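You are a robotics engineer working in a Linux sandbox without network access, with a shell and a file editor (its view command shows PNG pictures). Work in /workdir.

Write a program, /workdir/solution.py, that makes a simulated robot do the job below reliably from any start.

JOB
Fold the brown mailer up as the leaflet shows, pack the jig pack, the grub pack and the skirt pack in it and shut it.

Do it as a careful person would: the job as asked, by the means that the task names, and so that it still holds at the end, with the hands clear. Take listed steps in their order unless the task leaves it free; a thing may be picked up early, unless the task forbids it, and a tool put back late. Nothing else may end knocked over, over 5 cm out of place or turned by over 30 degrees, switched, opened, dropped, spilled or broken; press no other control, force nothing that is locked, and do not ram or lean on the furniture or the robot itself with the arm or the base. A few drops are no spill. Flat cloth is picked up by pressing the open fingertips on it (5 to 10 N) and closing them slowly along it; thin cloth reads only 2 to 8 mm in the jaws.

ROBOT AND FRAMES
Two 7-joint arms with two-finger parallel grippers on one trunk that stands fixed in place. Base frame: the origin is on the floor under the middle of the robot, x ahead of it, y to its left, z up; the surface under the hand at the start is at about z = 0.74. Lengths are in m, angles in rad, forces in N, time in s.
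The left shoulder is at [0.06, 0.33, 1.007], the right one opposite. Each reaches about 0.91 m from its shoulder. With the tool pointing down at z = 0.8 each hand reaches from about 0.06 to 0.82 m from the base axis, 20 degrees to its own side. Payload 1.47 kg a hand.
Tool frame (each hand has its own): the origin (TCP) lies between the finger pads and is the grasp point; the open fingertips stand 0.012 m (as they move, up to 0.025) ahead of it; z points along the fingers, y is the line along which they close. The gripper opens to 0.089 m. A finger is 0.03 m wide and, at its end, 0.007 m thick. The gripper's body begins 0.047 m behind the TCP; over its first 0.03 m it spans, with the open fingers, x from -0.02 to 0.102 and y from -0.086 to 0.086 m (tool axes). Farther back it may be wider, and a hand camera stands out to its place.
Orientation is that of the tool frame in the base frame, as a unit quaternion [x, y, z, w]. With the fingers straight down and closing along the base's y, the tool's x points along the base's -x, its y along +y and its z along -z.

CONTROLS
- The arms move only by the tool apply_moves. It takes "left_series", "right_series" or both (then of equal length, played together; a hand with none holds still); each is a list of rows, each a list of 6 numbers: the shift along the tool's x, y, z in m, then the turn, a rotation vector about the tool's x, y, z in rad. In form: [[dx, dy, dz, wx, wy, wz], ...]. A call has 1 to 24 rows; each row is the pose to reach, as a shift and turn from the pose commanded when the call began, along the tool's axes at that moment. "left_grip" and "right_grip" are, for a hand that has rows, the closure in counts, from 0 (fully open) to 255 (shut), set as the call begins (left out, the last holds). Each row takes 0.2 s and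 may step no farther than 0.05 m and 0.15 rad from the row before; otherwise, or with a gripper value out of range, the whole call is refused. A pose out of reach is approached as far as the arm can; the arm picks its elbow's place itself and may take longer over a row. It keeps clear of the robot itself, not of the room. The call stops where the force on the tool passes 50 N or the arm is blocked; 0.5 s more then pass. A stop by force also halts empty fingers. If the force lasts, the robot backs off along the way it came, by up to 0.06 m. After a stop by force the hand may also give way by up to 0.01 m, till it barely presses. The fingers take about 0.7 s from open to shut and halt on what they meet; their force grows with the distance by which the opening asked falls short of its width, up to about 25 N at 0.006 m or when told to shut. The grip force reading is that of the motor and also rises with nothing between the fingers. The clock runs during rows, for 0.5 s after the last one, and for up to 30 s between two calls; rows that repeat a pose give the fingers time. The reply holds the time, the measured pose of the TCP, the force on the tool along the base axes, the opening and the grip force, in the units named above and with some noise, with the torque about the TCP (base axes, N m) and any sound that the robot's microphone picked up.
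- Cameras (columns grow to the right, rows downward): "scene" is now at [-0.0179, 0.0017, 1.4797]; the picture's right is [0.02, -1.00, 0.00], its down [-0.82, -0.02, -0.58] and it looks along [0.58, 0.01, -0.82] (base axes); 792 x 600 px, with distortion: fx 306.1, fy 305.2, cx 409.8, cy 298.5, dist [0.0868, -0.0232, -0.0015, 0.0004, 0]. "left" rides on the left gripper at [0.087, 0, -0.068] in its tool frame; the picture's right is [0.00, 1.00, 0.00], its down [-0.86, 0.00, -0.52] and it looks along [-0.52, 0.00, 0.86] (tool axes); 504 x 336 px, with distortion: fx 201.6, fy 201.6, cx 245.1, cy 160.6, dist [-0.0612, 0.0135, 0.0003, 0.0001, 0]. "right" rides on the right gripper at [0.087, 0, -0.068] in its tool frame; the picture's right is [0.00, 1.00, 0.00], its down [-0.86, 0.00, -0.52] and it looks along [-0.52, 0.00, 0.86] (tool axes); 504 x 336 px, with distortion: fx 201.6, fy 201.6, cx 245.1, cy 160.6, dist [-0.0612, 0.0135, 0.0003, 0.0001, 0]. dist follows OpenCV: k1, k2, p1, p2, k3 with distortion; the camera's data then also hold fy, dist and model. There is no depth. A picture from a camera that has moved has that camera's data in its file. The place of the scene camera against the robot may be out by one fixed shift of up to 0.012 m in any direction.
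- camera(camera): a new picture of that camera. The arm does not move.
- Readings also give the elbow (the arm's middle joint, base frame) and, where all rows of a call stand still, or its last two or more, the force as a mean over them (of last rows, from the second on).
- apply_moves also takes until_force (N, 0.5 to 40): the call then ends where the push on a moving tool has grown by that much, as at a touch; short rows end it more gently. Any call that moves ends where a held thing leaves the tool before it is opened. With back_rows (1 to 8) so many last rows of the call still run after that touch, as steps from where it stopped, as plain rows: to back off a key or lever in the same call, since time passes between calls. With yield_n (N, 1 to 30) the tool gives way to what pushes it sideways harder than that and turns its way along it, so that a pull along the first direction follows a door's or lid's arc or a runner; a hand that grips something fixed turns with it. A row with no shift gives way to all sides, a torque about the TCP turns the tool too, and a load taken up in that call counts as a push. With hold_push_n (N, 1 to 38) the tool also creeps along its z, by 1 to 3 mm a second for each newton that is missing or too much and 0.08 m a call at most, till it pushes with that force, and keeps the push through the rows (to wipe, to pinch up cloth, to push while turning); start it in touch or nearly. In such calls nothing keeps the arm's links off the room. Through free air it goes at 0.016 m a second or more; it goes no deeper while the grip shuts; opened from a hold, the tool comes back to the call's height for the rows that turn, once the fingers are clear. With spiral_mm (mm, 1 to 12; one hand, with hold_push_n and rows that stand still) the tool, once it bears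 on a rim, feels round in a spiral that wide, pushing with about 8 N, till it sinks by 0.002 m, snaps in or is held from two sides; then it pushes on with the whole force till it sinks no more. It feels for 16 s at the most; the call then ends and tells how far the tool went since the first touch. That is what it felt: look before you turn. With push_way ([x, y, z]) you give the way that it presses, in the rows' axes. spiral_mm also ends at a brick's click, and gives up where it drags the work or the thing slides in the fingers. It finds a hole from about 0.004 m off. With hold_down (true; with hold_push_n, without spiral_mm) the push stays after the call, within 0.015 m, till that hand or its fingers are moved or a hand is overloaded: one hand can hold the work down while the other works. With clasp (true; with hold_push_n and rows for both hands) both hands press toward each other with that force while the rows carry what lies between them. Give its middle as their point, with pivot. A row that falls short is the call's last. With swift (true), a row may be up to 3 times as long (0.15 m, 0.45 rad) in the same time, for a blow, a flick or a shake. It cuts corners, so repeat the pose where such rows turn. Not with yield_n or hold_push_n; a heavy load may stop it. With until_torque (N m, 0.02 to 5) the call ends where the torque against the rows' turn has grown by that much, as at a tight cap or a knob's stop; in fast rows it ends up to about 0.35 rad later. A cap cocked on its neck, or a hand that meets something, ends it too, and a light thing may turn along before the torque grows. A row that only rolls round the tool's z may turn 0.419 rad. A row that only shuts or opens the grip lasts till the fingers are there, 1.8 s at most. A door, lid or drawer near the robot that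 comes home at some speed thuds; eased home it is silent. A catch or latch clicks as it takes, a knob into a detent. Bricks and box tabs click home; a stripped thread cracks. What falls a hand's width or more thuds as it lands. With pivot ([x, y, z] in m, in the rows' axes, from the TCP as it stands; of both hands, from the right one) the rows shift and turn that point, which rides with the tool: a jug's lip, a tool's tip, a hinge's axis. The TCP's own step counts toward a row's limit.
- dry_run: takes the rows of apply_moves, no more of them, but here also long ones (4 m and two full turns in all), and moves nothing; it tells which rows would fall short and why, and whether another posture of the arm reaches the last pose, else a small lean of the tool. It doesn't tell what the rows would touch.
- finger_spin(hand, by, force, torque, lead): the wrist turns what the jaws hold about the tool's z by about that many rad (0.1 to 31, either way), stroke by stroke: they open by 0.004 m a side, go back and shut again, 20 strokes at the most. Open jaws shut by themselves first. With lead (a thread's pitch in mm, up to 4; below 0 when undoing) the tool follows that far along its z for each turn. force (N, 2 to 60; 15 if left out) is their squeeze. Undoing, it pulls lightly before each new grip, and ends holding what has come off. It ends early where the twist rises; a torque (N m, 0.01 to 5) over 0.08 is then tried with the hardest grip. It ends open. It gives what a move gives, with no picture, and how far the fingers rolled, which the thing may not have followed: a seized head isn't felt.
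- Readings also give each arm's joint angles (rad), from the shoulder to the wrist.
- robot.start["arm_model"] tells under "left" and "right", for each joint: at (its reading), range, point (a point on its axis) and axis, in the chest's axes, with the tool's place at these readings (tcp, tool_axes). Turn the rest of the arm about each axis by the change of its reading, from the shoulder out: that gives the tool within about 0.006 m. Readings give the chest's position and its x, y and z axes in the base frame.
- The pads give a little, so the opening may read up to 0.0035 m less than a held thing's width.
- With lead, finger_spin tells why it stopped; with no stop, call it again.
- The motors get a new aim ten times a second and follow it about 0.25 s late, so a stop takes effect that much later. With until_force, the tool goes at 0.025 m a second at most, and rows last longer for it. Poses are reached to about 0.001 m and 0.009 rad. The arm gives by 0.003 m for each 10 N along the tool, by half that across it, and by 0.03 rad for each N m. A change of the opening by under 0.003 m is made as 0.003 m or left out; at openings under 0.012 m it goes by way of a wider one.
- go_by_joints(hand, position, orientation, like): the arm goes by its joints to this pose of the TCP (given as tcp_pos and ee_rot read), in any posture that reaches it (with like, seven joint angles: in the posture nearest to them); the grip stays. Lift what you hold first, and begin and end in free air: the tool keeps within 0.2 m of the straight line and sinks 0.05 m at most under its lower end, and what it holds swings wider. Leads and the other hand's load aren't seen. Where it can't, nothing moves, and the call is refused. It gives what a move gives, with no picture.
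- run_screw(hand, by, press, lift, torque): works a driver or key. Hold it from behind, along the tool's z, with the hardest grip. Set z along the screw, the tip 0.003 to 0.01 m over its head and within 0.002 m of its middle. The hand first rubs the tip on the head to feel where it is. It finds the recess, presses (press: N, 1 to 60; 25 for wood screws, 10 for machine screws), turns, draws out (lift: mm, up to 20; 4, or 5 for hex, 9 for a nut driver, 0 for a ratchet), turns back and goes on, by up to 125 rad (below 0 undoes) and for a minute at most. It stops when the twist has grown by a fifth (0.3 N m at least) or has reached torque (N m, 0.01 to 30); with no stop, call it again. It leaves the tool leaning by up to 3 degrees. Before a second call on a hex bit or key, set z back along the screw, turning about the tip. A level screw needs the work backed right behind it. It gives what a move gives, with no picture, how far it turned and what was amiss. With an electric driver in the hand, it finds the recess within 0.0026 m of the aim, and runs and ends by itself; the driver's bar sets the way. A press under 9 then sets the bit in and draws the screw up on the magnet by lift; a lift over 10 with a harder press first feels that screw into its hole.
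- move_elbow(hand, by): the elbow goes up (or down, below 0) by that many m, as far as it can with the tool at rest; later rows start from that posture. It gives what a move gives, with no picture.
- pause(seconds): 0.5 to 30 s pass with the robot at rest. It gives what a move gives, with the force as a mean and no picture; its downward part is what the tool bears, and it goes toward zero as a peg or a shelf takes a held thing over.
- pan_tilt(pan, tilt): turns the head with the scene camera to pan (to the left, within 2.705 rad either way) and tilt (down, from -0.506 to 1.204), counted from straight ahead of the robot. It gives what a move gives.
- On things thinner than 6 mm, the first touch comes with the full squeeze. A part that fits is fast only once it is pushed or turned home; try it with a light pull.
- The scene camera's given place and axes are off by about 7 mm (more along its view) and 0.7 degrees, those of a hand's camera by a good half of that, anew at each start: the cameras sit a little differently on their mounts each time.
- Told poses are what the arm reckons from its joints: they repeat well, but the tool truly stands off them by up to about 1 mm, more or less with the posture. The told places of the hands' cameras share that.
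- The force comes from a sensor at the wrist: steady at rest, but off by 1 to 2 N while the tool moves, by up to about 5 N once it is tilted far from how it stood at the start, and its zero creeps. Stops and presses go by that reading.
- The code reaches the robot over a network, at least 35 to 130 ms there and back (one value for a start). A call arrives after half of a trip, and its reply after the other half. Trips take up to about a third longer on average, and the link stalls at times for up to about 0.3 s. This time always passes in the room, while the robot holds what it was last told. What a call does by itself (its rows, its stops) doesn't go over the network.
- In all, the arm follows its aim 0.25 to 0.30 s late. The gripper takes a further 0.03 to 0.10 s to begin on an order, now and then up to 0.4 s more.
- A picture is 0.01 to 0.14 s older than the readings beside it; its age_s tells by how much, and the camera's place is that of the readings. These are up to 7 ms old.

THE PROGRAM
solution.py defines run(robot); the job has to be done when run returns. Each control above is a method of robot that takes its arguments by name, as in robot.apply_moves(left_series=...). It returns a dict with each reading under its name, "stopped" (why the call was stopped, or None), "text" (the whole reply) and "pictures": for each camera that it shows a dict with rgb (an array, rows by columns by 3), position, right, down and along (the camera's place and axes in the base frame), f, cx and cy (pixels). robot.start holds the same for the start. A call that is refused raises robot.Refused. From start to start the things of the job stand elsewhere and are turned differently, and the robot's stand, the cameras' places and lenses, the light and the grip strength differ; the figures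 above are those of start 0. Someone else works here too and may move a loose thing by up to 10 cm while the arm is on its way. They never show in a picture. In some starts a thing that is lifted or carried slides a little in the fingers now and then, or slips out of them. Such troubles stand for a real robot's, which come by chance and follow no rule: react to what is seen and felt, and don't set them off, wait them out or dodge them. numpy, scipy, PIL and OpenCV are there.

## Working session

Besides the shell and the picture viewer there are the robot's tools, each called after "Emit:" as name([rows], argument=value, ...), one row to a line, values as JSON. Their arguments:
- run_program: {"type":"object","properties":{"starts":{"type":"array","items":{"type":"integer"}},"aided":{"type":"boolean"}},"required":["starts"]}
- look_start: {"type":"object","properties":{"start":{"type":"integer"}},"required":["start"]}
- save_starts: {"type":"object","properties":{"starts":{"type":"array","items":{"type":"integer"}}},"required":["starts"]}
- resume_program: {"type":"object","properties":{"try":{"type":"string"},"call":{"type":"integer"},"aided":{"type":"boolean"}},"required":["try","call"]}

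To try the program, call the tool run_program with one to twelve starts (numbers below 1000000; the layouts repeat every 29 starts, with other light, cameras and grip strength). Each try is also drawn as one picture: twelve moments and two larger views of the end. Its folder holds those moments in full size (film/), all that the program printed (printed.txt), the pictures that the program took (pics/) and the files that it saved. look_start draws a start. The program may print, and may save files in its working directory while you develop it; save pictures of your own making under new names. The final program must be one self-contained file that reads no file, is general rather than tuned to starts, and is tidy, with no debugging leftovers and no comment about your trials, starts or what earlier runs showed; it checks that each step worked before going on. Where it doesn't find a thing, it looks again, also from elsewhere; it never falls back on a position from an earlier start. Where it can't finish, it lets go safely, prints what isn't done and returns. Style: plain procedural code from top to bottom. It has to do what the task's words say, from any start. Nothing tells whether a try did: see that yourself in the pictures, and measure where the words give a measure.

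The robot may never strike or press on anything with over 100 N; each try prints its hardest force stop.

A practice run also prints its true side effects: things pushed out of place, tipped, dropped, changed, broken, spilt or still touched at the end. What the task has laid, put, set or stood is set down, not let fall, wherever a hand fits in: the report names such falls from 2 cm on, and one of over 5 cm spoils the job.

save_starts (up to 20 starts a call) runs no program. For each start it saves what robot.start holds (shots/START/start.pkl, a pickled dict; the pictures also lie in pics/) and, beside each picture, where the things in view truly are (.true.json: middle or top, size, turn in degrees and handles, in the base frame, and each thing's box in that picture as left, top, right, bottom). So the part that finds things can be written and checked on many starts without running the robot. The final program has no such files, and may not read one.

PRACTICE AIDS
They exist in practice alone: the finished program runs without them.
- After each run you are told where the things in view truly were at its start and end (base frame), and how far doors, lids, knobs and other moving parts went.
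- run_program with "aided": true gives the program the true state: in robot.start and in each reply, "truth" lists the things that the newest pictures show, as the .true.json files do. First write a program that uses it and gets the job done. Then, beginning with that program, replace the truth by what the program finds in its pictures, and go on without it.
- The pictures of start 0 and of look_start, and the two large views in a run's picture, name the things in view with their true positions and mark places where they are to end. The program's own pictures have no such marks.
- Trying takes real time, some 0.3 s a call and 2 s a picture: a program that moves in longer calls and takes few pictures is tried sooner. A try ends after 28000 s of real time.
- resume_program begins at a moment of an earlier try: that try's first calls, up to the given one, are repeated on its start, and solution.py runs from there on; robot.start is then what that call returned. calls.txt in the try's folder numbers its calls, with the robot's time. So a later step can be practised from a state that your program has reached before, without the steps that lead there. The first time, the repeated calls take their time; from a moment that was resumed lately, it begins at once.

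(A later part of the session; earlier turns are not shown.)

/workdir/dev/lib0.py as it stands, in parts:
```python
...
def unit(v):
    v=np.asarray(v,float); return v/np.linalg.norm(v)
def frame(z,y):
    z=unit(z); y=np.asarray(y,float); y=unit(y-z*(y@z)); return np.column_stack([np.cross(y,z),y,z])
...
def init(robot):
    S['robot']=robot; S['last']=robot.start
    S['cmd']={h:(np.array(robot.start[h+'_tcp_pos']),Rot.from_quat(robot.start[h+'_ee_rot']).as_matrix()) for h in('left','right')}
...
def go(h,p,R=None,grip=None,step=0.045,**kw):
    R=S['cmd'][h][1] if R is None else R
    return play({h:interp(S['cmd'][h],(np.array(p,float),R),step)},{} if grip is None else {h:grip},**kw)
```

Emit:
run_program(starts=[1], aided=true)

```text
start 1: the program ran to its end; ended at 7 s after 8 calls; force stops 0; side effects: none; picture: runs/002_start1/film.png
truly, at the start (base frame, m): brown mailer middle [0.476, 0.17, 0.741], turned -90.0 degrees; jig pack middle [0.393, -0.323, 0.76], turned -45.0 degrees; brown mailer inside top [0.48, 0.17, 0.743], turned -90.0 degrees; grub pack middle [0.446, -0.263, 0.76], turned -42.0 degrees; skirt pack middle [0.499, -0.204, 0.76], turned -38.0 degrees; order board middle [0.446, -0.263, 0.746], turned -42.0 degrees; brown mailer front wall middle [0.373, 0.17, 0.741], turned to 0.0 degrees (shut 90.0, open 0.0); brown mailer right front ear middle [0.374, 0.035, 0.741], turned to -0.0 degrees (shut 90.0, open 0.0); brown mailer left front ear middle [0.374, 0.305, 0.741], turned to -0.0 degrees (shut 90.0, open 0.0); brown mailer back wall middle [0.579, 0.17, 0.741], turned to -0.0 degrees (shut 90.0, open 0.0); brown mailer right outer wall middle [0.476, 0.025, 0.741], turned to 0.0 degrees (shut 90.0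, open 0.0); brown mailer left outer wall middle [0.476, 0.315, 0.741], turned to 0.0 degrees (shut 90.0, open 0.0); brown mailer right inner wall middle [0.476, -0.054, 0.741], turned to 0.0 degrees (shut 90.0, open 0.0); brown mailer right wall top middle [0.476, -0.015, 0.741], turned to 0.0 degrees (shut 90.0, open 0.0); brown mailer left wall top middle [0.476, 0.355, 0.741], turned to 0.0 degrees (shut 90.0, open 0.0); brown mailer right back ear middle [0.578, 0.035, 0.741], turned to 0.0 degrees (shut 90.0, open 0.0)
truly, at the end (base frame, m): brown mailer middle [0.476, 0.17, 0.741], turned -90.0 degrees; jig pack middle [0.393, -0.323, 0.76], turned -45.0 degrees; brown mailer inside top [0.48, 0.17, 0.743], turned -90.0 degrees; grub pack middle [0.446, -0.263, 0.76], turned -42.0 degrees; skirt pack middle [0.499, -0.204, 0.76], turned -38.0 degrees; leaflet middle [0.953, 0.115, 0.873], turned -93.0 degrees; brown mailer right lid wing middle [0.681, 0.046, 0.741], turned to 0.0 degrees (shut 90.0, open 0.0); brown mailer tuck flap middle [0.778, 0.17, 0.741], turned to -0.0 degrees (shut 90.0, open 0.0); brown mailer lid middle [0.68, 0.17, 0.741], turned to 0.0 degrees (shut 90.0, open 0.0); brown mailer right back ear middle [0.578, 0.035, 0.741], turned to 0.0 degrees (shut 90.0, open 0.0); brown mailer left inner wall middle [0.476, 0.394, 0.741], turned to 0.0 degrees (shut 90.0, open 0.0); brown mailer left wall top middle [0.476, 0.355, 0.741], turned to 0.0 degrees (shut 90.0, open 0.0); brown mailer left outer wall middle [0.476, 0.315, 0.741], turned to 0.0 degrees (shut 90.0, open 0.0); brown mailer back wall middle [0.579, 0.17, 0.741], turned to -0.0 degrees (shut 90.0, open 0.0); brown mailer left front ear middle [0.374, 0.305, 0.741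], turned to -0.0 degrees (shut 90.0, open 0.0); brown mailer left lid wing middle [0.681, 0.295, 0.741], turned to 0.0 degrees (shut 90.0, open 0.0)
truly, parts that move: brown mailer front wall turns from 90 (shut) to 0 (open) degrees: 0 at the start, 0 to 0 on the way, 0 at the end; brown mailer right front ear turns from 90 (shut) to 0 (open) degrees: -0 at the start, -0 to -0 on the way, -0 at the end; brown mailer left front ear turns from 90 (shut) to 0 (open) degrees: -0 at the start, -0 to -0 on the way, -0 at the end; brown mailer back wall turns from 90 (shut) to 0 (open) degrees: -0 at the start, -0 to -0 on the way, -0 at the end; brown mailer right outer wall turns from 90 (shut) to 0 (open) degrees: 0 at the start, 0 to 0 on the way, 0 at the end; brown mailer left outer wall turns from 90 (shut) to 0 (open) degrees: 0 at the start, 0 to 0 on the way, 0 at the end; brown mailer right inner wall turns from 90 (shut) to 0 (open) degrees: 0 at the start, 0 to 0 on the way, 0 at the end; brown mailer right wall top turns from 90 (shut) to 0 (open) degrees: 0 at the start, 0 to 0 on the way, 0 at the end
yaw": -90.0}, {"name": "grub pack", "centre": [0.446, -0.263, 0.76], "size": [0.095, 0.046, 0.016], "yaw": -42.0, "tilt": 0, "foot_top_z": [0.752, 0.768]}, {"name": "skirt pack", "centre": [0.499, -0.204, 0.76], "size": [0.095, 0.046, 0.016], "yaw": -38.0, "tilt": 0, "foot_top_z": [0.752, 0.768]}, {"name": "leaflet", "centre": [0.953, 0.115, 0.873], "size": [0.42, 0.193, 0.265], "yaw": -93.0, "tilt": 0, "foot_top_z": [0.74, 1.005]}, {"name": "brown mailer right lid wing", "centre": [0.681, 0.046, 0.741], "handles": [[0.695, 0.017, 0.741]], "moves": "turns", "axis": [-1.0, 0.0, 0.0], "pivot": [0.679, 0.073, 0.741], "now": 0.0, "shut_open": [90.0, 0.0]}, {"name":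 "brown mailer tuck flap", "centre": [0.778, 0.17, 0.741], "handles": [[0.803, 0.17, 0.741]], "moves": "turns", "axis": [0.0, -1.0, 0.0], "pivot": [0.745, 0.17, 0.741], "now": -0.0, "shut_open": [90.0, 0.0]}, {"name": "brown mailer lid", "centre": [0.68, 0.17, 0.741], "moves": "turns", "axis": [0.0, -1.0, 0.0], "pivot": [0.615, 0.17, 0.741], "now": 0.0, "shut_open": [90.0, 0.0]}, {"name": "brown mailer right back ear", "centre": [0.578, 0.035, 0.741], "handles": [[0.574, 0.011, 0.741]], "moves": "turns", "axis": [-1.0, 0.0, 0.0], "pivot": [0.58, 0.065, 0.741], "now": 0.0, "shut_open": [90.0, 0.0]}, {"name": "brown mailer left inner wall", "centre": [0.476, 0.394, 0.741], "handles": [[0.476, 0.423, 0.741]], "moves": "turns", "axis": [1.0, 0.0, 0.0], "pivot": [0.476, 0.358, 0.741], "now": 0.0, "shut_open": [90.0, 0.0]}, {"name": "brown mailer left wall top", "centre": [0.476, 0.355, 0.741], "moves": "turns", "axis": [1.0, 0.0, 0.0], "pivot": [0.476, 0.351, 0.741], "now": 0.0, "shut_open": [90.0, 0.0]}, {"name": "brown mailer left outer wall", "centre": [0.476, 0.315, 0.741], "moves": "turns", "axis": [1.0, 0.0, 0.0], "pivot": [0.476, 0.278, 0.741], "now": 0.0, "shut_open": [90.0, 0.0]}, {"name": "brown mailer back wall", "centre": [0.579, 0.17, 0.741], "moves": "turns", "axis": [0.0, -1.0, 0.0], "pivot": [0.542, 0.17, 0.741], "now": -0.0, "shut_open": [90.0, 0.0]}, {"name": "brown mailer left front ear", "centre": [0.374, 0.305, 0.741], "handles": [[0.378, 0.33, 0.741]], "moves": "turns", "axis": [1.0, 0.0, 0.0], "pivot": [0.372, 0.275, 0.741], "now": -0.0, "shut_open": [90.0, 0.0]}, {"name": "brown mailer left lid wing", "centre": [0.681, 0.295, 0.741], "handles": [[0.694, 0.323, 0.741]], "moves": "turns", "axis": [1.0, 0.0, 0.0], "pivot": [0.679, 0.267, 0.741], "now": 0.0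, "shut_open": [90.0, 0.0]}]
```

```bash
cd /workdir; ls -R runs | head -60; cat runs/002_start1/calls.txt; head -c 3500 runs/002_start1/printed.txt
```

```text
runs:
002_start1

runs/002_start1:
calls.txt
film
film.png
pics
printed.txt
solution.py

runs/002_start1/film:
00_0s.png
01_0s.png
02_6s.png
03_6s.png
04_6s.png
05_6s.png
06_7s.png
07_7s.png
08_7s.png
09_7s.png
10_7s.png
11_7s.png

runs/002_start1/pics:
000_left.json
000_left.png
000_right.json
000_right.png
000_scene.json
000_scene.png
003_right.json
003_right.png
006_right.json
006_right.png
008_right.json
008_right.png
009_scene.json
009_scene.png
1 1.9 s apply_moves
2 4.2 s apply_moves
3 4.3 s camera
4 5.5 s apply_moves
5 5.7 s camera
6 6.9 s apply_moves
7 7.0 s camera
8 7.1 s camera
/workdir/runs/002_start1 ['.link', 'solution.py', 'printed.txt', 'pics']
[{"name": "brown mailer", "centre": [0.476, 0.17, 0.741], "size": [0.216, 0.133, 0.003], "yaw": -90.0, "tilt": 0, "foot_top_z": [0.74, 0.743]}, {"name": "jig pack", "centre": [0.393, -0.323, 0.76], "size": [0.095, 0.046, 0.016], "yaw": -45.0, "tilt": 0, "foot_top_z": [0.752, 0.768]}, {"name": "brown
time_s: 1.9
left_tcp_pos: [0.4494, 0.3998, 1.0497]
left_ee_rot: [0.002, 1.0, -0.002, 0.001]
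left_ft_force: [-0.5, 0.2, -0.1]
left_ft_torque: [-0.03, -0.07, 0.01]
left_width: 0.0887
left_grasp_force: 0.0
left_joint angles: [1.089, -0.616, -0.97, 2.066, -0.497, 1.468, -2.875]
left_elbow: [0.0311, 0.4788, 1.263]
right_tcp_pos: [0.4761, -0.2357, 1.0112]
right_ee_rot: [0.0, 1.0, 0.0, 0.0]
right_ft_force: [-0.3, 0.0, 0.0]
right_ft_torque: [0.0, -0.03, -0.01]
right_width: 0.0887
right_grasp_force: 0.1
right_joint angles: [0.644, -0.183, -0.391, 2.094, -0.073, 1.218, -2.855]
right_elbow: [0.0671, -0.3492, 1.3042]
left joints allow a turn about the tool's z of: [0.698, -6.283]
chest position: [-0.0001, 0.0, 1.0071]
chest axes: [[1.0, 0.0001, 0.0001], [-0.0001, 1.0, 0.0], [-0.0001, 0.0, 1.0]]
head pan, tilt: [-0.079, 0.998]
dict_keys(['stopped', 'text', 'time_s', 'left_tcp_pos', 'left_ee_rot', 'left_ft_force', 'left_ft_torque', 'left_width', 'left_grasp_force', 'left_joint angles', 'left_elbow', 'right_tcp_pos', 'right_ee_rot', 'right_ft_force', 'right_ft_torque', 'right_width', 'right_grasp_force', 'right_joint angles', 'right_elbow', "left joints allow a turn about the tool's z of", 'chest position', 'chest axes', 'head pan, tilt', 'truth', 'pictures'])
time_s: 4.2
left_tcp_pos: [0.4494, 0.3998, 1.0497]
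left_ee_rot: [0.002, 1.0, 0.0, 0.001]
left_ft_force: [-0.1, 0.1, 0.2]
left_ft_torque: [-0.01, -0.02, 0.0]
left_width: 0.0887
left_grasp_force: 0.0
left_joint angles: [1.089, -0.614, -0.969, 2.066, -0.497, 1.468, -2.873]
left_elbow: [0.031, 0.478, 1.2632]
right_tcp_pos: [0.6991, 0.0004, 1.02]
right_ee_rot: [0.001, 0.888, 0.0, 0.459]
right_ft_force: [0.0, -0.5, 0.2]
right_ft_torque: [0.07, -0.02, 0.05]
right_width: 0.0887
right_grasp_force: 0.0
right_joint angles: [0.894, 0.442, -0.447, 1.689, -0.948, 0.337, -1.775]
right_elbow: [0.1829, -0.2129, 1.2518]
right joints allow a turn about the tool's z of: [6.283, -1.396]
chest position: [-0.0, 0.0, 1.0071]
chest axes: [[1.0, 0.0002, 0.0], [-0.0002, 1.0, 0.0], [0.0, 0.0, 1.0]]
head pan, tilt: [-0.079, 0.998]
time_s: 5.5
left_tcp_pos: [0.4495, 0.3997, 1.0496]
left_ee_rot: [0.002, 1.0, 0.0, 0.001]
left_ft_force: [-0.3, 0.4, 0.0]
left_ft_torque: [-0.06, -0.05, 0.0]
left_width: 0.0887
left_grasp_force: 0.1
left_joint angles: [1.089, -0.614, -0.969, 2.066, -0.497, 1.468, -2.873]
left_elbow: [0.031, 0.478, 1.2632]
right_tcp_pos: [0.7796, -0.0005, 0.9999]
right_ee_rot: [0.002, 0.887, -0.001, 0.461]
right_ft_force: [-0.3, -0.2, 0.1]
right_ft_torque: [0.04, -0.02, 0.02]
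right_width: 0.0887
right_grasp_force: 0.0
right_joint angles: [0.689, 0.695, -0.319, 1.367, -0.77, 0.335, -1.97]
right_elbow: [0.2449, -0.199, 1.1998]
right joints allow a turn about the tool's z of: [6.109, -1.222]
chest position: [-0.0, 0.0, 1.0071]
chest axes: [[1.0, 0.0, 0.0], [0.0, 1.0, 0.0], [0.0, 0.0, 1.0]]
head pan, tilt: [-0.079, 0.998]
time_s: 6.9
left_tcp_pos: [0.4493, 0.3999, 1.0496]
left_ee_rot: [0.002, 1.0, 0.0, 0.001]
left_ft_force: [0.0, 0.4, -0.2]
left_ft_torque: [-0.06, 0.0, 0.0]
left_width: 0.0887
left_grasp_force: 0.1
left_joint angles: [1.089, -0.614, -0.9
```

View /workdir/runs/002_start1/film.png

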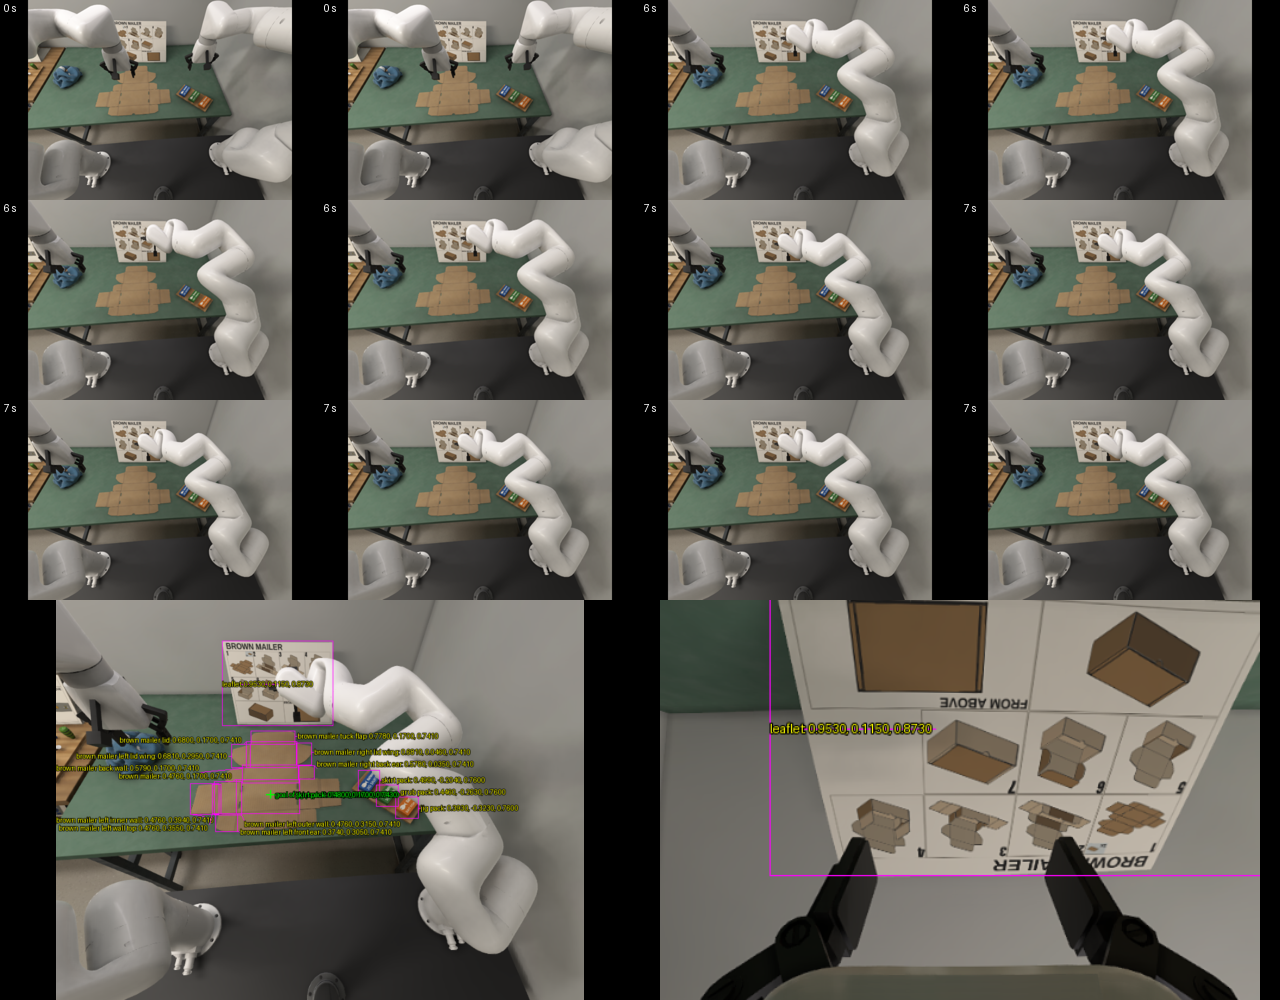

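```bash
cd /workdir; cat > dev/exp.py <<'EOF'
def cam_pose(campos, along, right):
    # tool pose for a wanted camera pose
    along=unit(along); right=unit(np.array(right,float)-along*(np.dot(right,along))); down=np.cross(along,right)
    C=np.column_stack([right,down,along])
    Ct=np.column_stack([[0,1,0],[-0.8555,0,-0.5179],[-0.5179,0,0.8555]])
    R=C@Ct.T
    R=Rot.from_matrix(R).as_matrix()
    return np.array(campos)-R@np.array([0.087,0,-0.068]),R
def run(robot):
    init(robot)
    D=frame([0,0,-1],[0,1,0])
    go('right',[0.45,-0.4,1.05],D)
    for y in (0.26,0.17):
        p,R=cam_pose([0.80,y,0.975],[1,0,-0.25],[0,1,0])
        r=go('left',p,R); print(p, r['left_tcp_pos'])
        robot.camera(camera='left')
    go('left',[0.6,0.25,1.05],D)
    for x,y in ((0.42,0.32),(0.42,0.17),(0.42,0.03),(0.56,0.03),(0.56,0.17),(0.56,0.32),(0.70,0.27),(0.70,0.1)):
        p,R=cam_pose([x,y,0.92],[0,0,-1],[0,1,0])
        r=go('left',p,R); print(p, r['left_tcp_pos'])
        robot.camera(camera='left')
    go('left',[0.45,0.4,1.05],D)
    for y in (0.07,-0.02):
        p,R=cam_pose([0.80,y,0.975],[1,0,-0.25],[0,1,0])
        r=go('right',p,R); print(p, r['right_tcp_pos'])
        robot.camera(camera='right')
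    go('right',[0.45,-0.3,1.05],D)
    # look at the left gripper
    p,R=cam_pose([0.5,-0.12,1.02],[0,1,0],[-1,0,0])
    r=go('right',p,R); print(p, r['right_tcp_pos'], r['right_ee_rot'])
    for g in (0,128,255):
      for yv in ([0,1,0],[1,0,0]):
        r=go('left',[0.5,0.12,0.97],frame([0,0,-1],yv),grip=g)
        r=go('left',[0.5,0.12,0.97],frame([0,0,-1],yv),grip=g)
        r=robot.camera(camera='right'); print(g,r['left_tcp_pos'],r['left_ee_rot'],r['left_width'])
EOF
cat dev/lib0.py dev/exp.py > solution.py
```

```text
(no output)
```

Emit:
run_program(starts=[1])

```text
start 1: the program crashed; ended at 37 s after 32 calls; force stops 0; side effects: none; picture: runs/003_start1/film.png
truly, at the start (base frame, m): brown mailer middle [0.476, 0.17, 0.741], turned -90.0 degrees; jig pack middle [0.393, -0.323, 0.76], turned -45.0 degrees; brown mailer inside top [0.48, 0.17, 0.743], turned -90.0 degrees; grub pack middle [0.446, -0.263, 0.76], turned -42.0 degrees; skirt pack middle [0.499, -0.204, 0.76], turned -38.0 degrees; order board middle [0.446, -0.263, 0.746], turned -42.0 degrees; brown mailer front wall middle [0.373, 0.17, 0.741], turned to 0.0 degrees (shut 90.0, open 0.0); brown mailer right front ear middle [0.374, 0.035, 0.741], turned to -0.0 degrees (shut 90.0, open 0.0); brown mailer left front ear middle [0.374, 0.305, 0.741], turned to -0.0 degrees (shut 90.0, open 0.0); brown mailer back wall middle [0.579, 0.17, 0.741], turned to -0.0 degrees (shut 90.0, open 0.0); brown mailer right outer wall middle [0.476, 0.025, 0.741], turned to 0.0 degrees (shut 90.0, open 0.0); brown mailer left outer wall middle [0.476, 0.315, 0.741], turned to 0.0 degrees (shut 90.0, open 0.0); brown mailer right inner wall middle [0.476, -0.054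, 0.741], turned to 0.0 degrees (shut 90.0, open 0.0); brown mailer right wall top middle [0.476, -0.015, 0.741], turned to 0.0 degrees (shut 90.0, open 0.0); brown mailer left wall top middle [0.476, 0.355, 0.741], turned to 0.0 degrees (shut 90.0, open 0.0); brown mailer right back ear middle [0.578, 0.035, 0.741], turned to 0.0 degrees (shut 90.0, open 0.0)
truly, at the end (base frame, m): brown mailer middle [0.476, 0.17, 0.741], turned -90.0 degrees; jig pack middle [0.393, -0.323, 0.76], turned -45.0 degrees; brown mailer inside top [0.48, 0.17, 0.743], turned -90.0 degrees; grub pack middle [0.446, -0.263, 0.76], turned -42.0 degrees; skirt pack middle [0.499, -0.204, 0.76], turned -38.0 degrees; brown mailer left front ear middle [0.374, 0.305, 0.741], turned to -0.0 degrees (shut 90.0, open 0.0); brown mailer left outer wall middle [0.476, 0.315, 0.741], turned to 0.0 degrees (shut 90.0, open 0.0); brown mailer left wall top middle [0.476, 0.355, 0.741], turned to 0.0 degrees (shut 90.0, open 0.0); brown mailer front wall middle [0.373, 0.17, 0.741], turned to 0.0 degrees (shut 90.0, open 0.0); brown mailer left inner wall middle [0.476, 0.394, 0.741], turned to 0.0 degrees (shut 90.0, open 0.0); brown mailer left back ear middle [0.578, 0.305, 0.741], turned to 0.0 degrees (shut 90.0, open 0.0); brown mailer back wall middle [0.579, 0.17, 0.741], turned to -0.0 degrees (shut 90.0, open 0.0); brown mailer right front ear middle [0.374, 0.035, 0.741], turned to -0.0 degrees (shut 90.0, open 0.0); brown mailer right outer wall middle [0.476, 0.025, 0.741], turned to 0.0 degrees (shut 90.0, open 0.0); brown mailer left lid wing middle [0.681, 0.295, 0.741], turned to 0.0 degrees (shut 90.0, open 0.0); order board middle [0.446, -0.263, 0.746], turned -42.0 degrees
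truly, parts that move: brown mailer front wall turns from 90 (shut) to 0 (open) degrees: 0 at the start, 0 to 0 on the way, 0 at the end; brown mailer right front ear turns from 90 (shut) to 0 (open) degrees: -0 at the start, -0 to -0 on the way, -0 at the end; brown mailer left front ear turns from 90 (shut) to 0 (open) degrees: -0 at the start, -0 to -0 on the way, -0 at the end; brown mailer back wall turns from 90 (shut) to 0 (open) degrees: -0 at the start, -0 to -0 on the way, -0 at the end; brown mailer right outer wall turns from 90 (shut) to 0 (open) degrees: 0 at the start, 0 to 0 on the way, 0 at the end; brown mailer left outer wall turns from 90 (shut) to 0 (open) degrees: 0 at the start, 0 to 0 on the way, 0 at the end; brown mailer right inner wall turns from 90 (shut) to 0 (open) degrees: 0 at the start, 0 to 0 on the way, 0 at the end; brown mailer right wall top turns from 90 (shut) to 0 (open) degrees: 0 at the start, 0 to 0 on the way, 0 at the end
STOP stopped in row 4 (right hand): the arm was blocked (forearm on something outside); the commanded pose is now the measured one
[0.90965369 0.26       0.98800263] [0.9095, 0.2601, 0.9892]
[0.90965369 0.17       0.98800263] [0.9094, 0.1705, 0.988]
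[0.45920933 0.32       0.8167739 ] [0.4591, 0.3201, 0.8163]
[0.45920933 0.17       0.8167739 ] [0.459, 0.1695, 0.8166]
[0.45920933 0.03       0.8167739 ] [0.4592, 0.0299, 0.8164]
[0.59920933 0.03       0.8167739 ] [0.5793, 0.0303, 0.8161]
[0.59920933 0.17       0.8167739 ] [0.5795, 0.1696, 0.8171]
[0.59920933 0.32       0.8167739 ] [0.5795, 0.3198, 0.8173]
[0.73920933 0.27       0.8167739 ] [0.6431, 0.2976, 0.8169]
[0.73920933 0.1        0.8167739 ] [0.6409, 0.2646, 0.8159]
[0.90965369 0.07       0.98800263] [0.8202, -0.0047, 0.9963]
[ 0.90965369 -0.02        0.98800263] [0.8189, -0.094, 0.9973]
STOP stopped in row 13 (right hand): the arm was blocked (forearm on something outside); the commanded pose is now the measured one
STOP stopped in row 2 (right hand): the arm was blocked (forearm on something outside); the commanded pose is now the measured one
[ 0.5        -0.0167739   1.05920933] [0.4535, -0.3202, 1.103] [-0.01, 1.0, 0.003, -0.001]
Traceback (most recent call last):
  File "solution.py", line 71, in run
    r=robot.camera(camera='right'); print(g,r['left_tcp_pos'],r['left_ee_rot'],r['left_width'])
                                            ~^^^^^^^^^^^^^^^^
KeyError: 'left_tcp_pos'
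```

View /workdir/runs/003_start1/film.png

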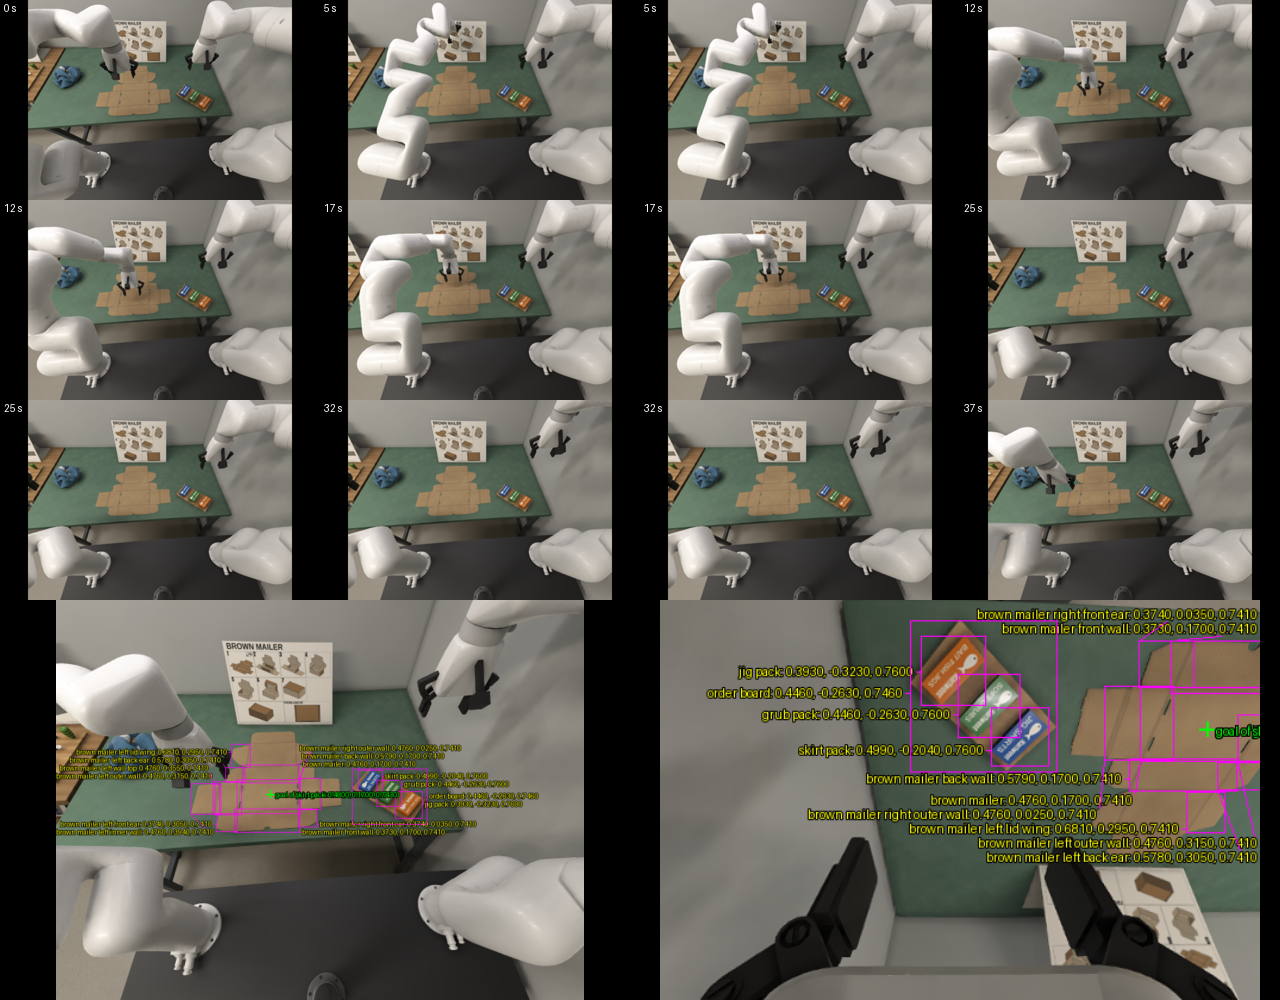

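```bash
cd /workdir; ls runs/003_start1/pics/*.png; cat runs/003_start1/calls.txt | tr '\n' ';'; python3 -c "
import cv2,glob,numpy as np
fs=sorted(glob.glob('runs/003_start1/pics/0[0-9][0-9]_*.png'))
fs=[f for f in fs if '000_' not in f]
ims=[cv2.imread(f) for f in fs]
sel=[ims[0],ims[1],ims[10],ims[11]]
sel=[cv2.resize(cv2.rotate(i,cv2.ROTATE_180),None,fx=1.8,fy=1.8,interpolation=cv2.INTER_CUBIC) for i in sel]
cv2.imwrite('dev/a.png',np.vstack([np.hstack(sel[:2]),np.hstack(sel[2:])]))
"
```

```text
runs/003_start1/pics/000_left.png
runs/003_start1/pics/000_right.png
runs/003_start1/pics/000_scene.png
runs/003_start1/pics/003_left.png
runs/003_start1/pics/006_left.png
runs/003_start1/pics/009_left.png
runs/003_start1/pics/012_left.png
runs/003_start1/pics/014_left.png
runs/003_start1/pics/016_left.png
runs/003_start1/pics/018_left.png
runs/003_start1/pics/021_left.png
runs/003_start1/pics/023_left.png
runs/003_start1/pics/025_left.png
runs/003_start1/pics/029_right.png
runs/003_start1/pics/031_right.png
runs/003_start1/pics/037_right.png
1 1.2 s apply_moves;2 4.1 s apply_moves;3 4.2 s camera;4 5.5 s apply_moves;5 5.6 s camera;6 7.9 s apply_moves;7 10.0 s apply_moves;8 10.1 s camera;9 11.5 s apply_moves;10 11.6 s camera;11 13.1 s apply_moves;12 13.2 s camera;13 14.8 s apply_moves;14 14.9 s camera;15 16.4 s apply_moves;16 16.5 s camera;17 18.0 s apply_moves;18 18.1 s camera;19 19.4 s apply_moves;20 19.4 s camera;21 20.4 s apply_moves;22 20.6 s camera;23 24.5 s apply_moves;24 27.5 s apply_moves;25 27.6 s camera;26 29.0 s apply_moves;27 29.1 s camera;28 32.2 s apply_moves;29 33.1 s apply_moves;30 35.9 s apply_moves;31 36.8 s apply_moves;32 36.9 s camera;
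```

View /workdir/dev/a.png

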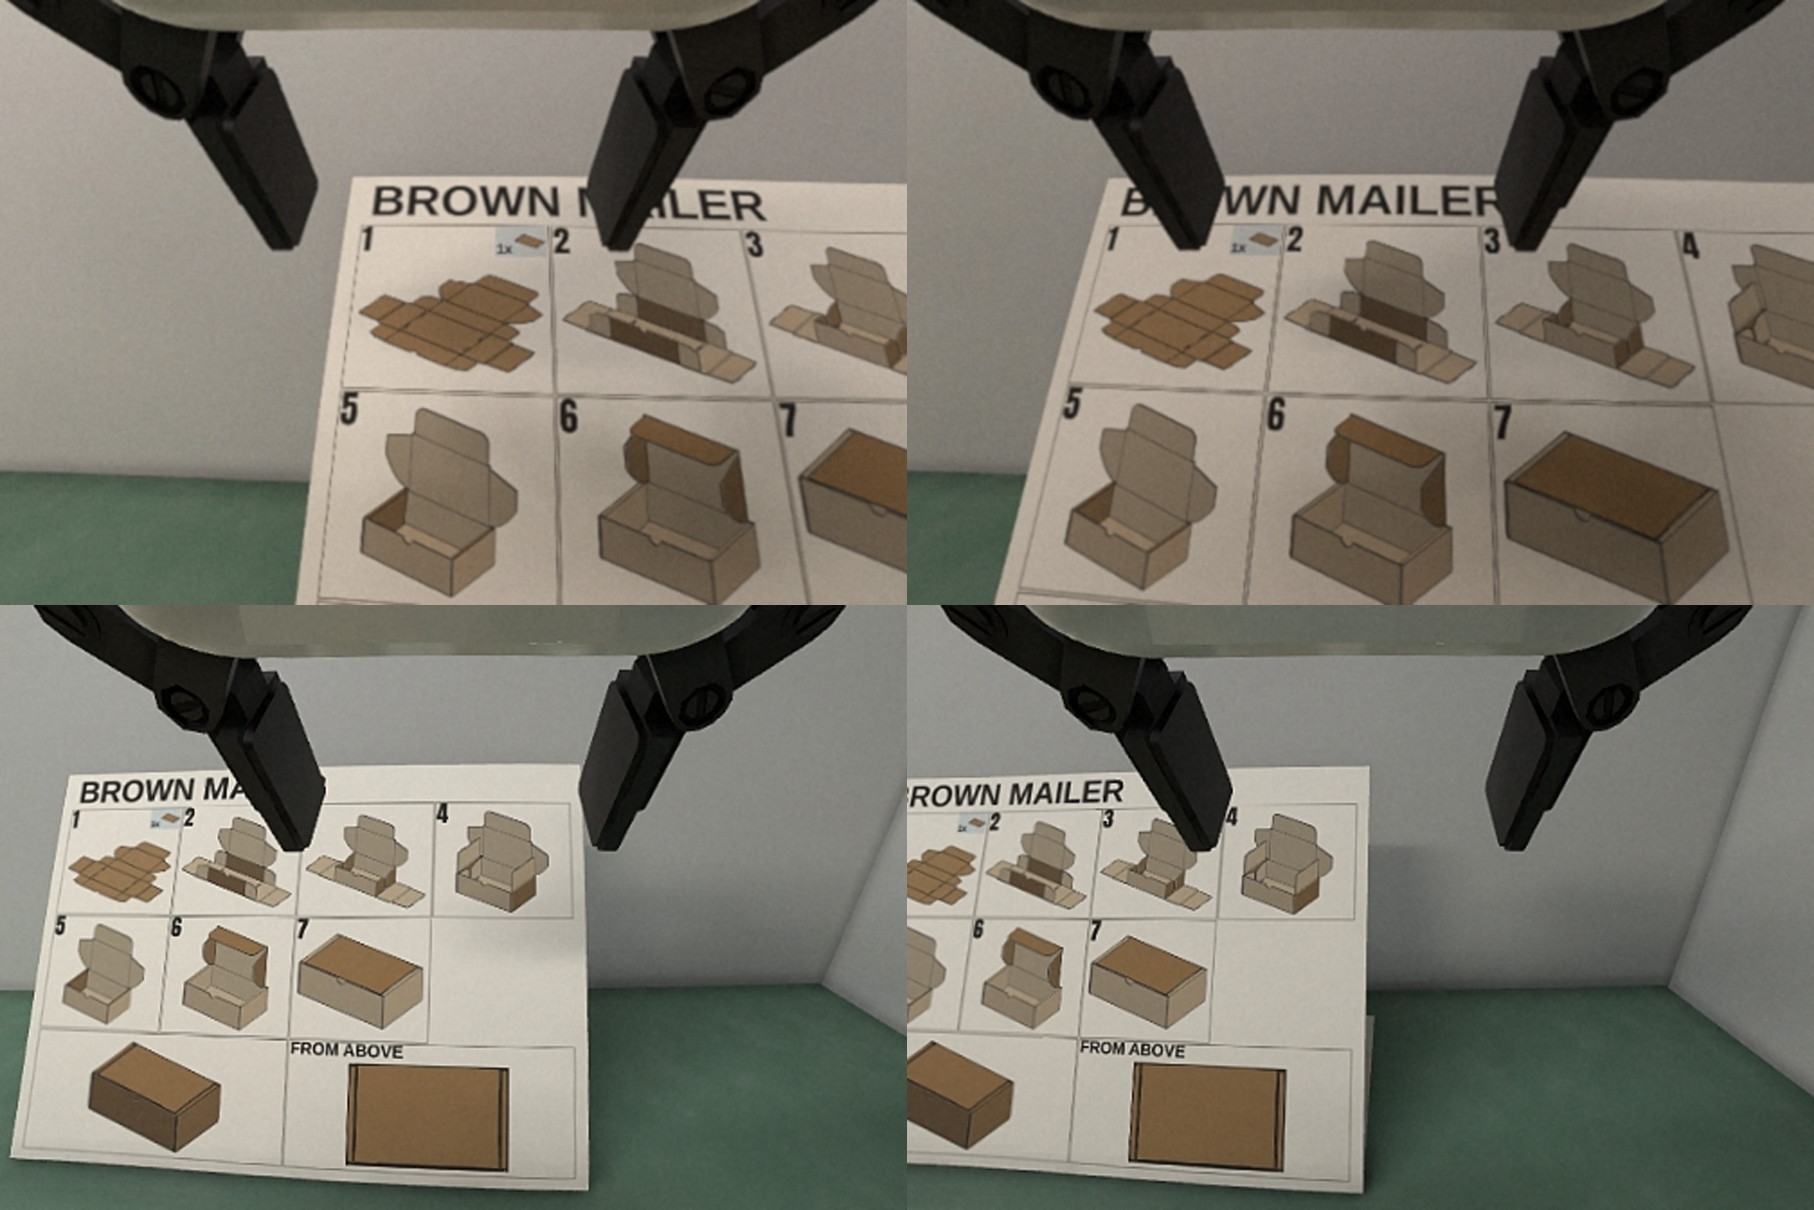

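```bash
cd /workdir; cat > dev/vis.py <<'EOF'
import cv2,json,numpy as np,glob
def load(f):
    c=json.load(open(f.replace('.png','.json'))); c={k:(np.array(v) if isinstance(v,list) else v) for k,v in c.items()}
    c['rgb']=cv2.imread(f)[:,:,::-1].copy(); return c
def project(c,P):
    d=np.asarray(P,float)-c['position']; z=d@c['along']; x=d@c['right']/z; y=d@c['down']/z
    k1,k2,p1,p2,k3=c['dist']; r2=x*x+y*y; g=1+k1*r2+k2*r2**2+k3*r2**3
    xd=x*g+2*p1*x*y+p2*(r2+2*x*x); yd=y*g+p1*(r2+2*y*y)+2*p2*x*y
    uv=np.stack([c['cx']+c['f']*xd,c['cy']+c['fy']*yd],-1)
    uv[(z<=0.01)|(r2>3.2)]=-1e4
    return uv
def ortho(c,x0,x1,y0,y1,z,res):
    xs=np.arange(x1,x0,-res); ys=np.arange(y1,y0,-res)
    X,Y=np.meshgrid(xs,ys,indexing='ij'); P=np.stack([X,Y,np.full_like(X,z)],-1)
    uv=project(c,P).astype(np.float32)
    return cv2.remap(c['rgb'],uv[...,0],uv[...,1],cv2.INTER_CUBIC),uv
EOF
python3 -c "
import sys; sys.path.insert(0,'dev')
from vis import *
fs=['009','012','014','016','018','021','023','025']
best=None
for f in fs:
    c=load(f'runs/003_start1/pics/{f}_left.png')
    im,uv=ortho(c,0.32,0.84,-0.11,0.45,0.743,0.0004)
    sc=np.hypot(uv[...,0]-250,(uv[...,1]-110)*1.3)
    sc[(uv[...,1]>185)|(uv[...,1]<1)|(uv[...,0]<1)|(uv[...,0]>502)]+=1e3
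    if best is None: best=sc; out=im
    else:
        m=sc<best; out[m]=im[m]; best=np.minimum(best,sc)
out=out[:,:,::-1].copy()
for x in np.arange(0.326,0.84,0.05):
    r=int((0.84-x)/0.0004); cv2.line(out,(0,r),(15,r),(0,255,255)); cv2.putText(out,'%.3f'%(x-0.476),(18,r+4),0,0.45,(0,255,255))
for y in np.arange(-0.08,0.45,0.05):
    r=int((0.45-y)/0.0004); cv2.line(out,(r,0),(r,15),(0,255,255)); cv2.putText(out,'%.3f'%(y-0.17),(r-20,30),0,0.45,(0,255,255))
cv2.imwrite('dev/a.png',out)
"
```

```text
(no output)
```

View /workdir/dev/a.png

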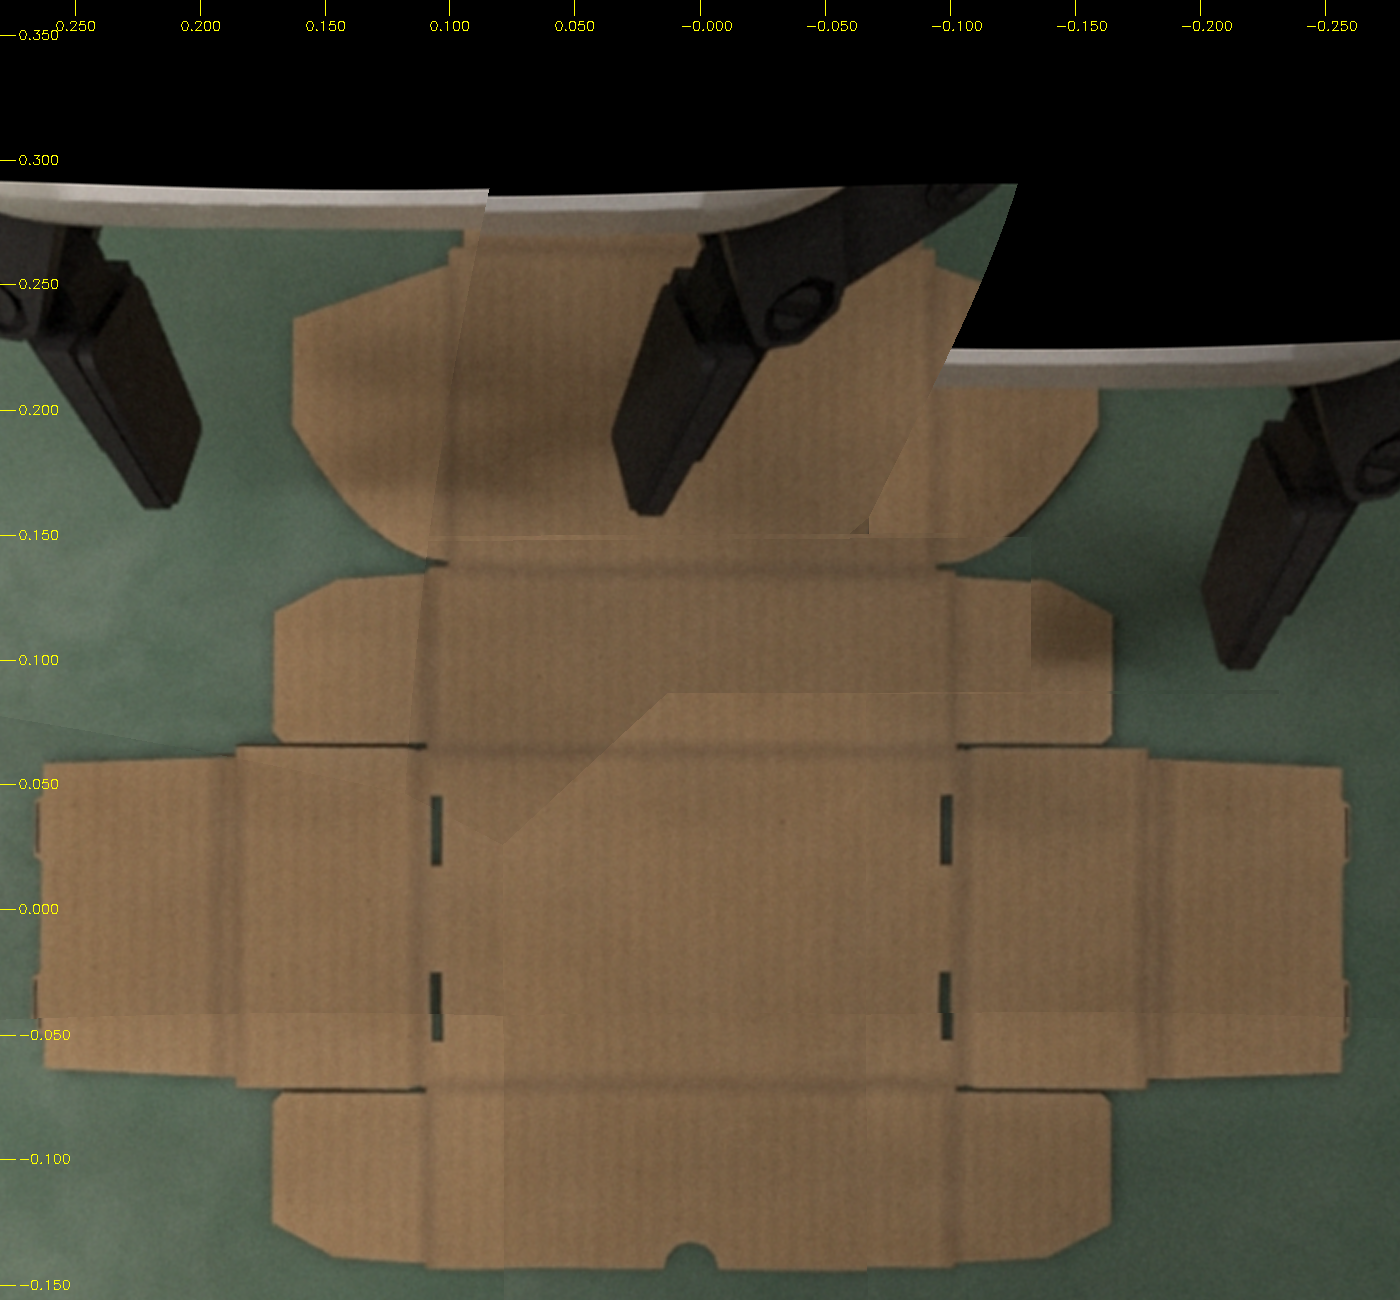

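```bash
cd /workdir; python3 -c "
import sys; sys.path.insert(0,'dev')
from vis import *
import pickle
ims=[]
for i in [0,1,2,4,6,9,11,14,15,18,5,13]:
    c=load(f'shots/{i}/pics/000_scene.png')
    res=0.003
    im,uv=ortho(c,0.15,1.2,-0.65,0.85,0.74,res); im=im[:,:,::-1].copy()
    for x in np.arange(0.2,1.2,0.2):
        r=int((1.2-x)/res); cv2.line(im,(0,r),(600,r),(0,255,255)); cv2.putText(im,'%.1f'%x,(0,r-2),0,0.4,(0,255,255))
    for y in np.arange(-0.6,0.85,0.2):
        r=int((0.85-y)/res); cv2.line(im,(r,0),(r,600),(0,255,255)); cv2.putText(im,'%.1f'%y,(r+2,12),0,0.4,(0,255,255))
    cv2.putText(im,str(i),(30,340),0,1,(0,0,255),2)
    ims.append(im)
cv2.imwrite('dev/a.png',np.vstack([np.hstack(ims[k:k+3]) for k in range(0,12,3)]))
for i in range(20):
    s=pickle.load(open(f'shots/{i}/start.pkl','rb'))
    print(i,s['left_tcp_pos'],s['right_tcp_pos'],s['chest position'],s['head pan, tilt'],np.round(s['pictures']['scene']['position'],3),s['pictures']['scene']['f'],s['pictures']['left']['f'],s['right_joint angles'])
"
```

```text
0 [0.4169, 0.2007, 1.0565] [0.4349, -0.1579, 0.9901] [0.0001, 0.0001, 1.0069] [0.019, 0.953] [-0.018  0.002  1.48 ] 306.1 201.6 [0.918, -0.23, -0.452, 2.192, -0.108, 1.157, -2.62]
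1 [0.4308, 0.1678, 1.0213] [0.4762, -0.2357, 1.0112] [-0.0, 0.0, 1.0071] [-0.079, 0.998] [-0.022 -0.006  1.476] 359.3 201.6 [0.644, -0.183, -0.391, 2.094, -0.075, 1.218, -2.855]
2 [0.5108, 0.0918, 0.9834] [0.3866, -0.254, 1.0694] [-0.0001, -0.0, 1.0071] [-0.171, 0.909] [-0.016 -0.015  1.483] 321.6 201.6 [0.937, -0.585, -0.52, 2.197, -0.283, 1.471, -2.623]
3 [0.4291, 0.1735, 1.0545] [0.4079, -0.2183, 1.068] [0.0, -0.0001, 1.007] [-0.063, 0.916] [-0.015 -0.006  1.483] 333.7 201.6 [0.356, -0.384, -0.037, 2.129, -0.014, 1.396, -2.817]
4 [0.4492, 0.1106, 0.9769] [0.4068, -0.2208, 1.0836] [0.0, -0.0, 1.007] [-0.182, 0.951] [-0.019 -0.015  1.48 ] 315.9 201.6 [0.866, -0.438, -0.438, 2.086, -0.182, 1.459, -2.658]
5 [0.4307, 0.1692, 1.0373] [0.4279, -0.1762, 1.007] [0.0001, 0.0, 1.0071] [-0.047, 0.976] [-0.02  -0.004  1.478] 328.3 201.6 [0.737, -0.274, -0.305, 2.196, -0.089, 1.21, -2.669]
6 [0.4587, 0.0618, 0.9909] [0.381, -0.2628, 1.0796] [-0.0001, 0.0002, 1.0071] [-0.222, 0.997] [-0.023 -0.018  1.476] 397.6 201.6 [0.614, -0.539, -0.302, 2.19, -0.154, 1.473, -2.773]
7 [0.4207, 0.1919, 1.0766] [0.5417, -0.3367, 0.9886] [-0.0001, -0.0, 1.007] [-0.113, 0.909] [-0.015 -0.01   1.483] 378.7 201.6 [-1.758, -0.511, 1.51, 1.922, 0.532, 1.293, 2.724]
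8 [0.4349, 0.1596, 1.0392] [0.4232, -0.1879, 1.0513] [-0.0001, 0.0001, 1.0069] [-0.056, 0.944] [-0.017 -0.005  1.48 ] 306.2 201.6 [0.623, -0.311, -0.215, 2.107, -0.068, 1.339, -2.709]
9 [0.4566, 0.2207, 0.9781] [0.4254, -0.1805, 1.037] [-0.0, 0.0001, 1.007] [-0.024, 0.88] [-0.012 -0.002  1.486] 356.4 201.6 [0.641, -0.291, -0.22, 2.131, -0.066, 1.297, -2.695]
10 [0.4182, 0.1988, 1.0323] [0.5457, -0.2143, 0.985] [-0.0001, 0.0002, 1.0071] [-0.094, 0.997] [-0.022 -0.008  1.476] 367.9 201.6 [-0.513, 0.12, 0.784, 1.885, -0.094, 1.173, -2.84]
11 [0.3865, 0.0592, 1.0737] [0.4644, -0.2403, 0.9864] [0.0002, -0.0001, 1.007] [0.009, 1.04] [-2.500e-02  1.000e-03  1.473e+00] 368.5 201.6 [0.658, -0.216, -0.407, 2.196, -0.098, 1.147, -2.845]
12 [0.3768, 0.1059, 1.0677] [0.4743, -0.1903, 0.9892] [-0.0, -0.0001, 1.007] [-0.021, 0.908] [-0.014 -0.002  1.484] 353.6 201.6 [1.052, -0.159, -0.689, 2.11, -0.11, 1.157, -2.728]
13 [0.4533, 0.0936, 1.0162] [0.4415, -0.3006, 1.054] [-0.0001, -0.0, 1.007] [-0.103, 0.972] [-0.02  -0.008  1.478] 378.0 201.6 [-1.107, -0.618, 0.895, 2.096, 0.471, 1.475, 2.78]
14 [0.4456, 0.1256, 0.9997] [0.4934, -0.2515, 0.994] [-0.0, -0.0002, 1.007] [0.079, 0.916] [-0.015  0.007  1.483] 317.7 201.6 [0.852, -0.141, -0.639, 2.086, -0.091, 1.171, -2.889]
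15 [0.4733, 0.2483, 1.0197] [0.418, -0.1985, 1.0497] [-0.0, 0.0001, 1.0068] [0.14, 0.998] [-0.022  0.011  1.476] 309.3 201.6 [0.478, -0.333, -0.106, 2.136, -0.037, 1.337, -2.756]
16 [0.3775, 0.1039, 1.0752] [0.5303, -0.2163, 0.9799] [0.0003, -0.0, 1.0069] [-0.045, 0.918] [-0.015 -0.004  1.483] 362.7 201.6 [0.101, 0.04, 0.138, 1.958, -0.005, 1.143, -2.901]
17 [0.4542, 0.2149, 1.0071] [0.3983, -0.236, 1.0592] [-0.0001, 0.0, 1.007] [0.01, 0.902] [-1.400e-02  1.000e-03  1.484e+00] 303.8 201.6 [0.347, -0.436, -0.061, 2.197, -0.026, 1.381, -2.845]
18 [0.4821, 0.2294, 1.0037] [0.4198, -0.1956, 1.0163] [-0.0001, -0.0002, 1.0069] [0.106, 0.892] [-0.014  0.009  1.485] 395.4 201.6 [0.48, -0.318, -0.11, 2.218, -0.035, 1.239, -2.751]
19 [0.3778, 0.1037, 1.0658] [0.4261, -0.1798, 1.0184] [0.0, 0.0, 1.0069] [-0.038, 0.963] [-0.019 -0.003  1.479] 318.9 201.6 [0.621, -0.283, -0.206, 2.178, -0.061, 1.241, -2.7]
```

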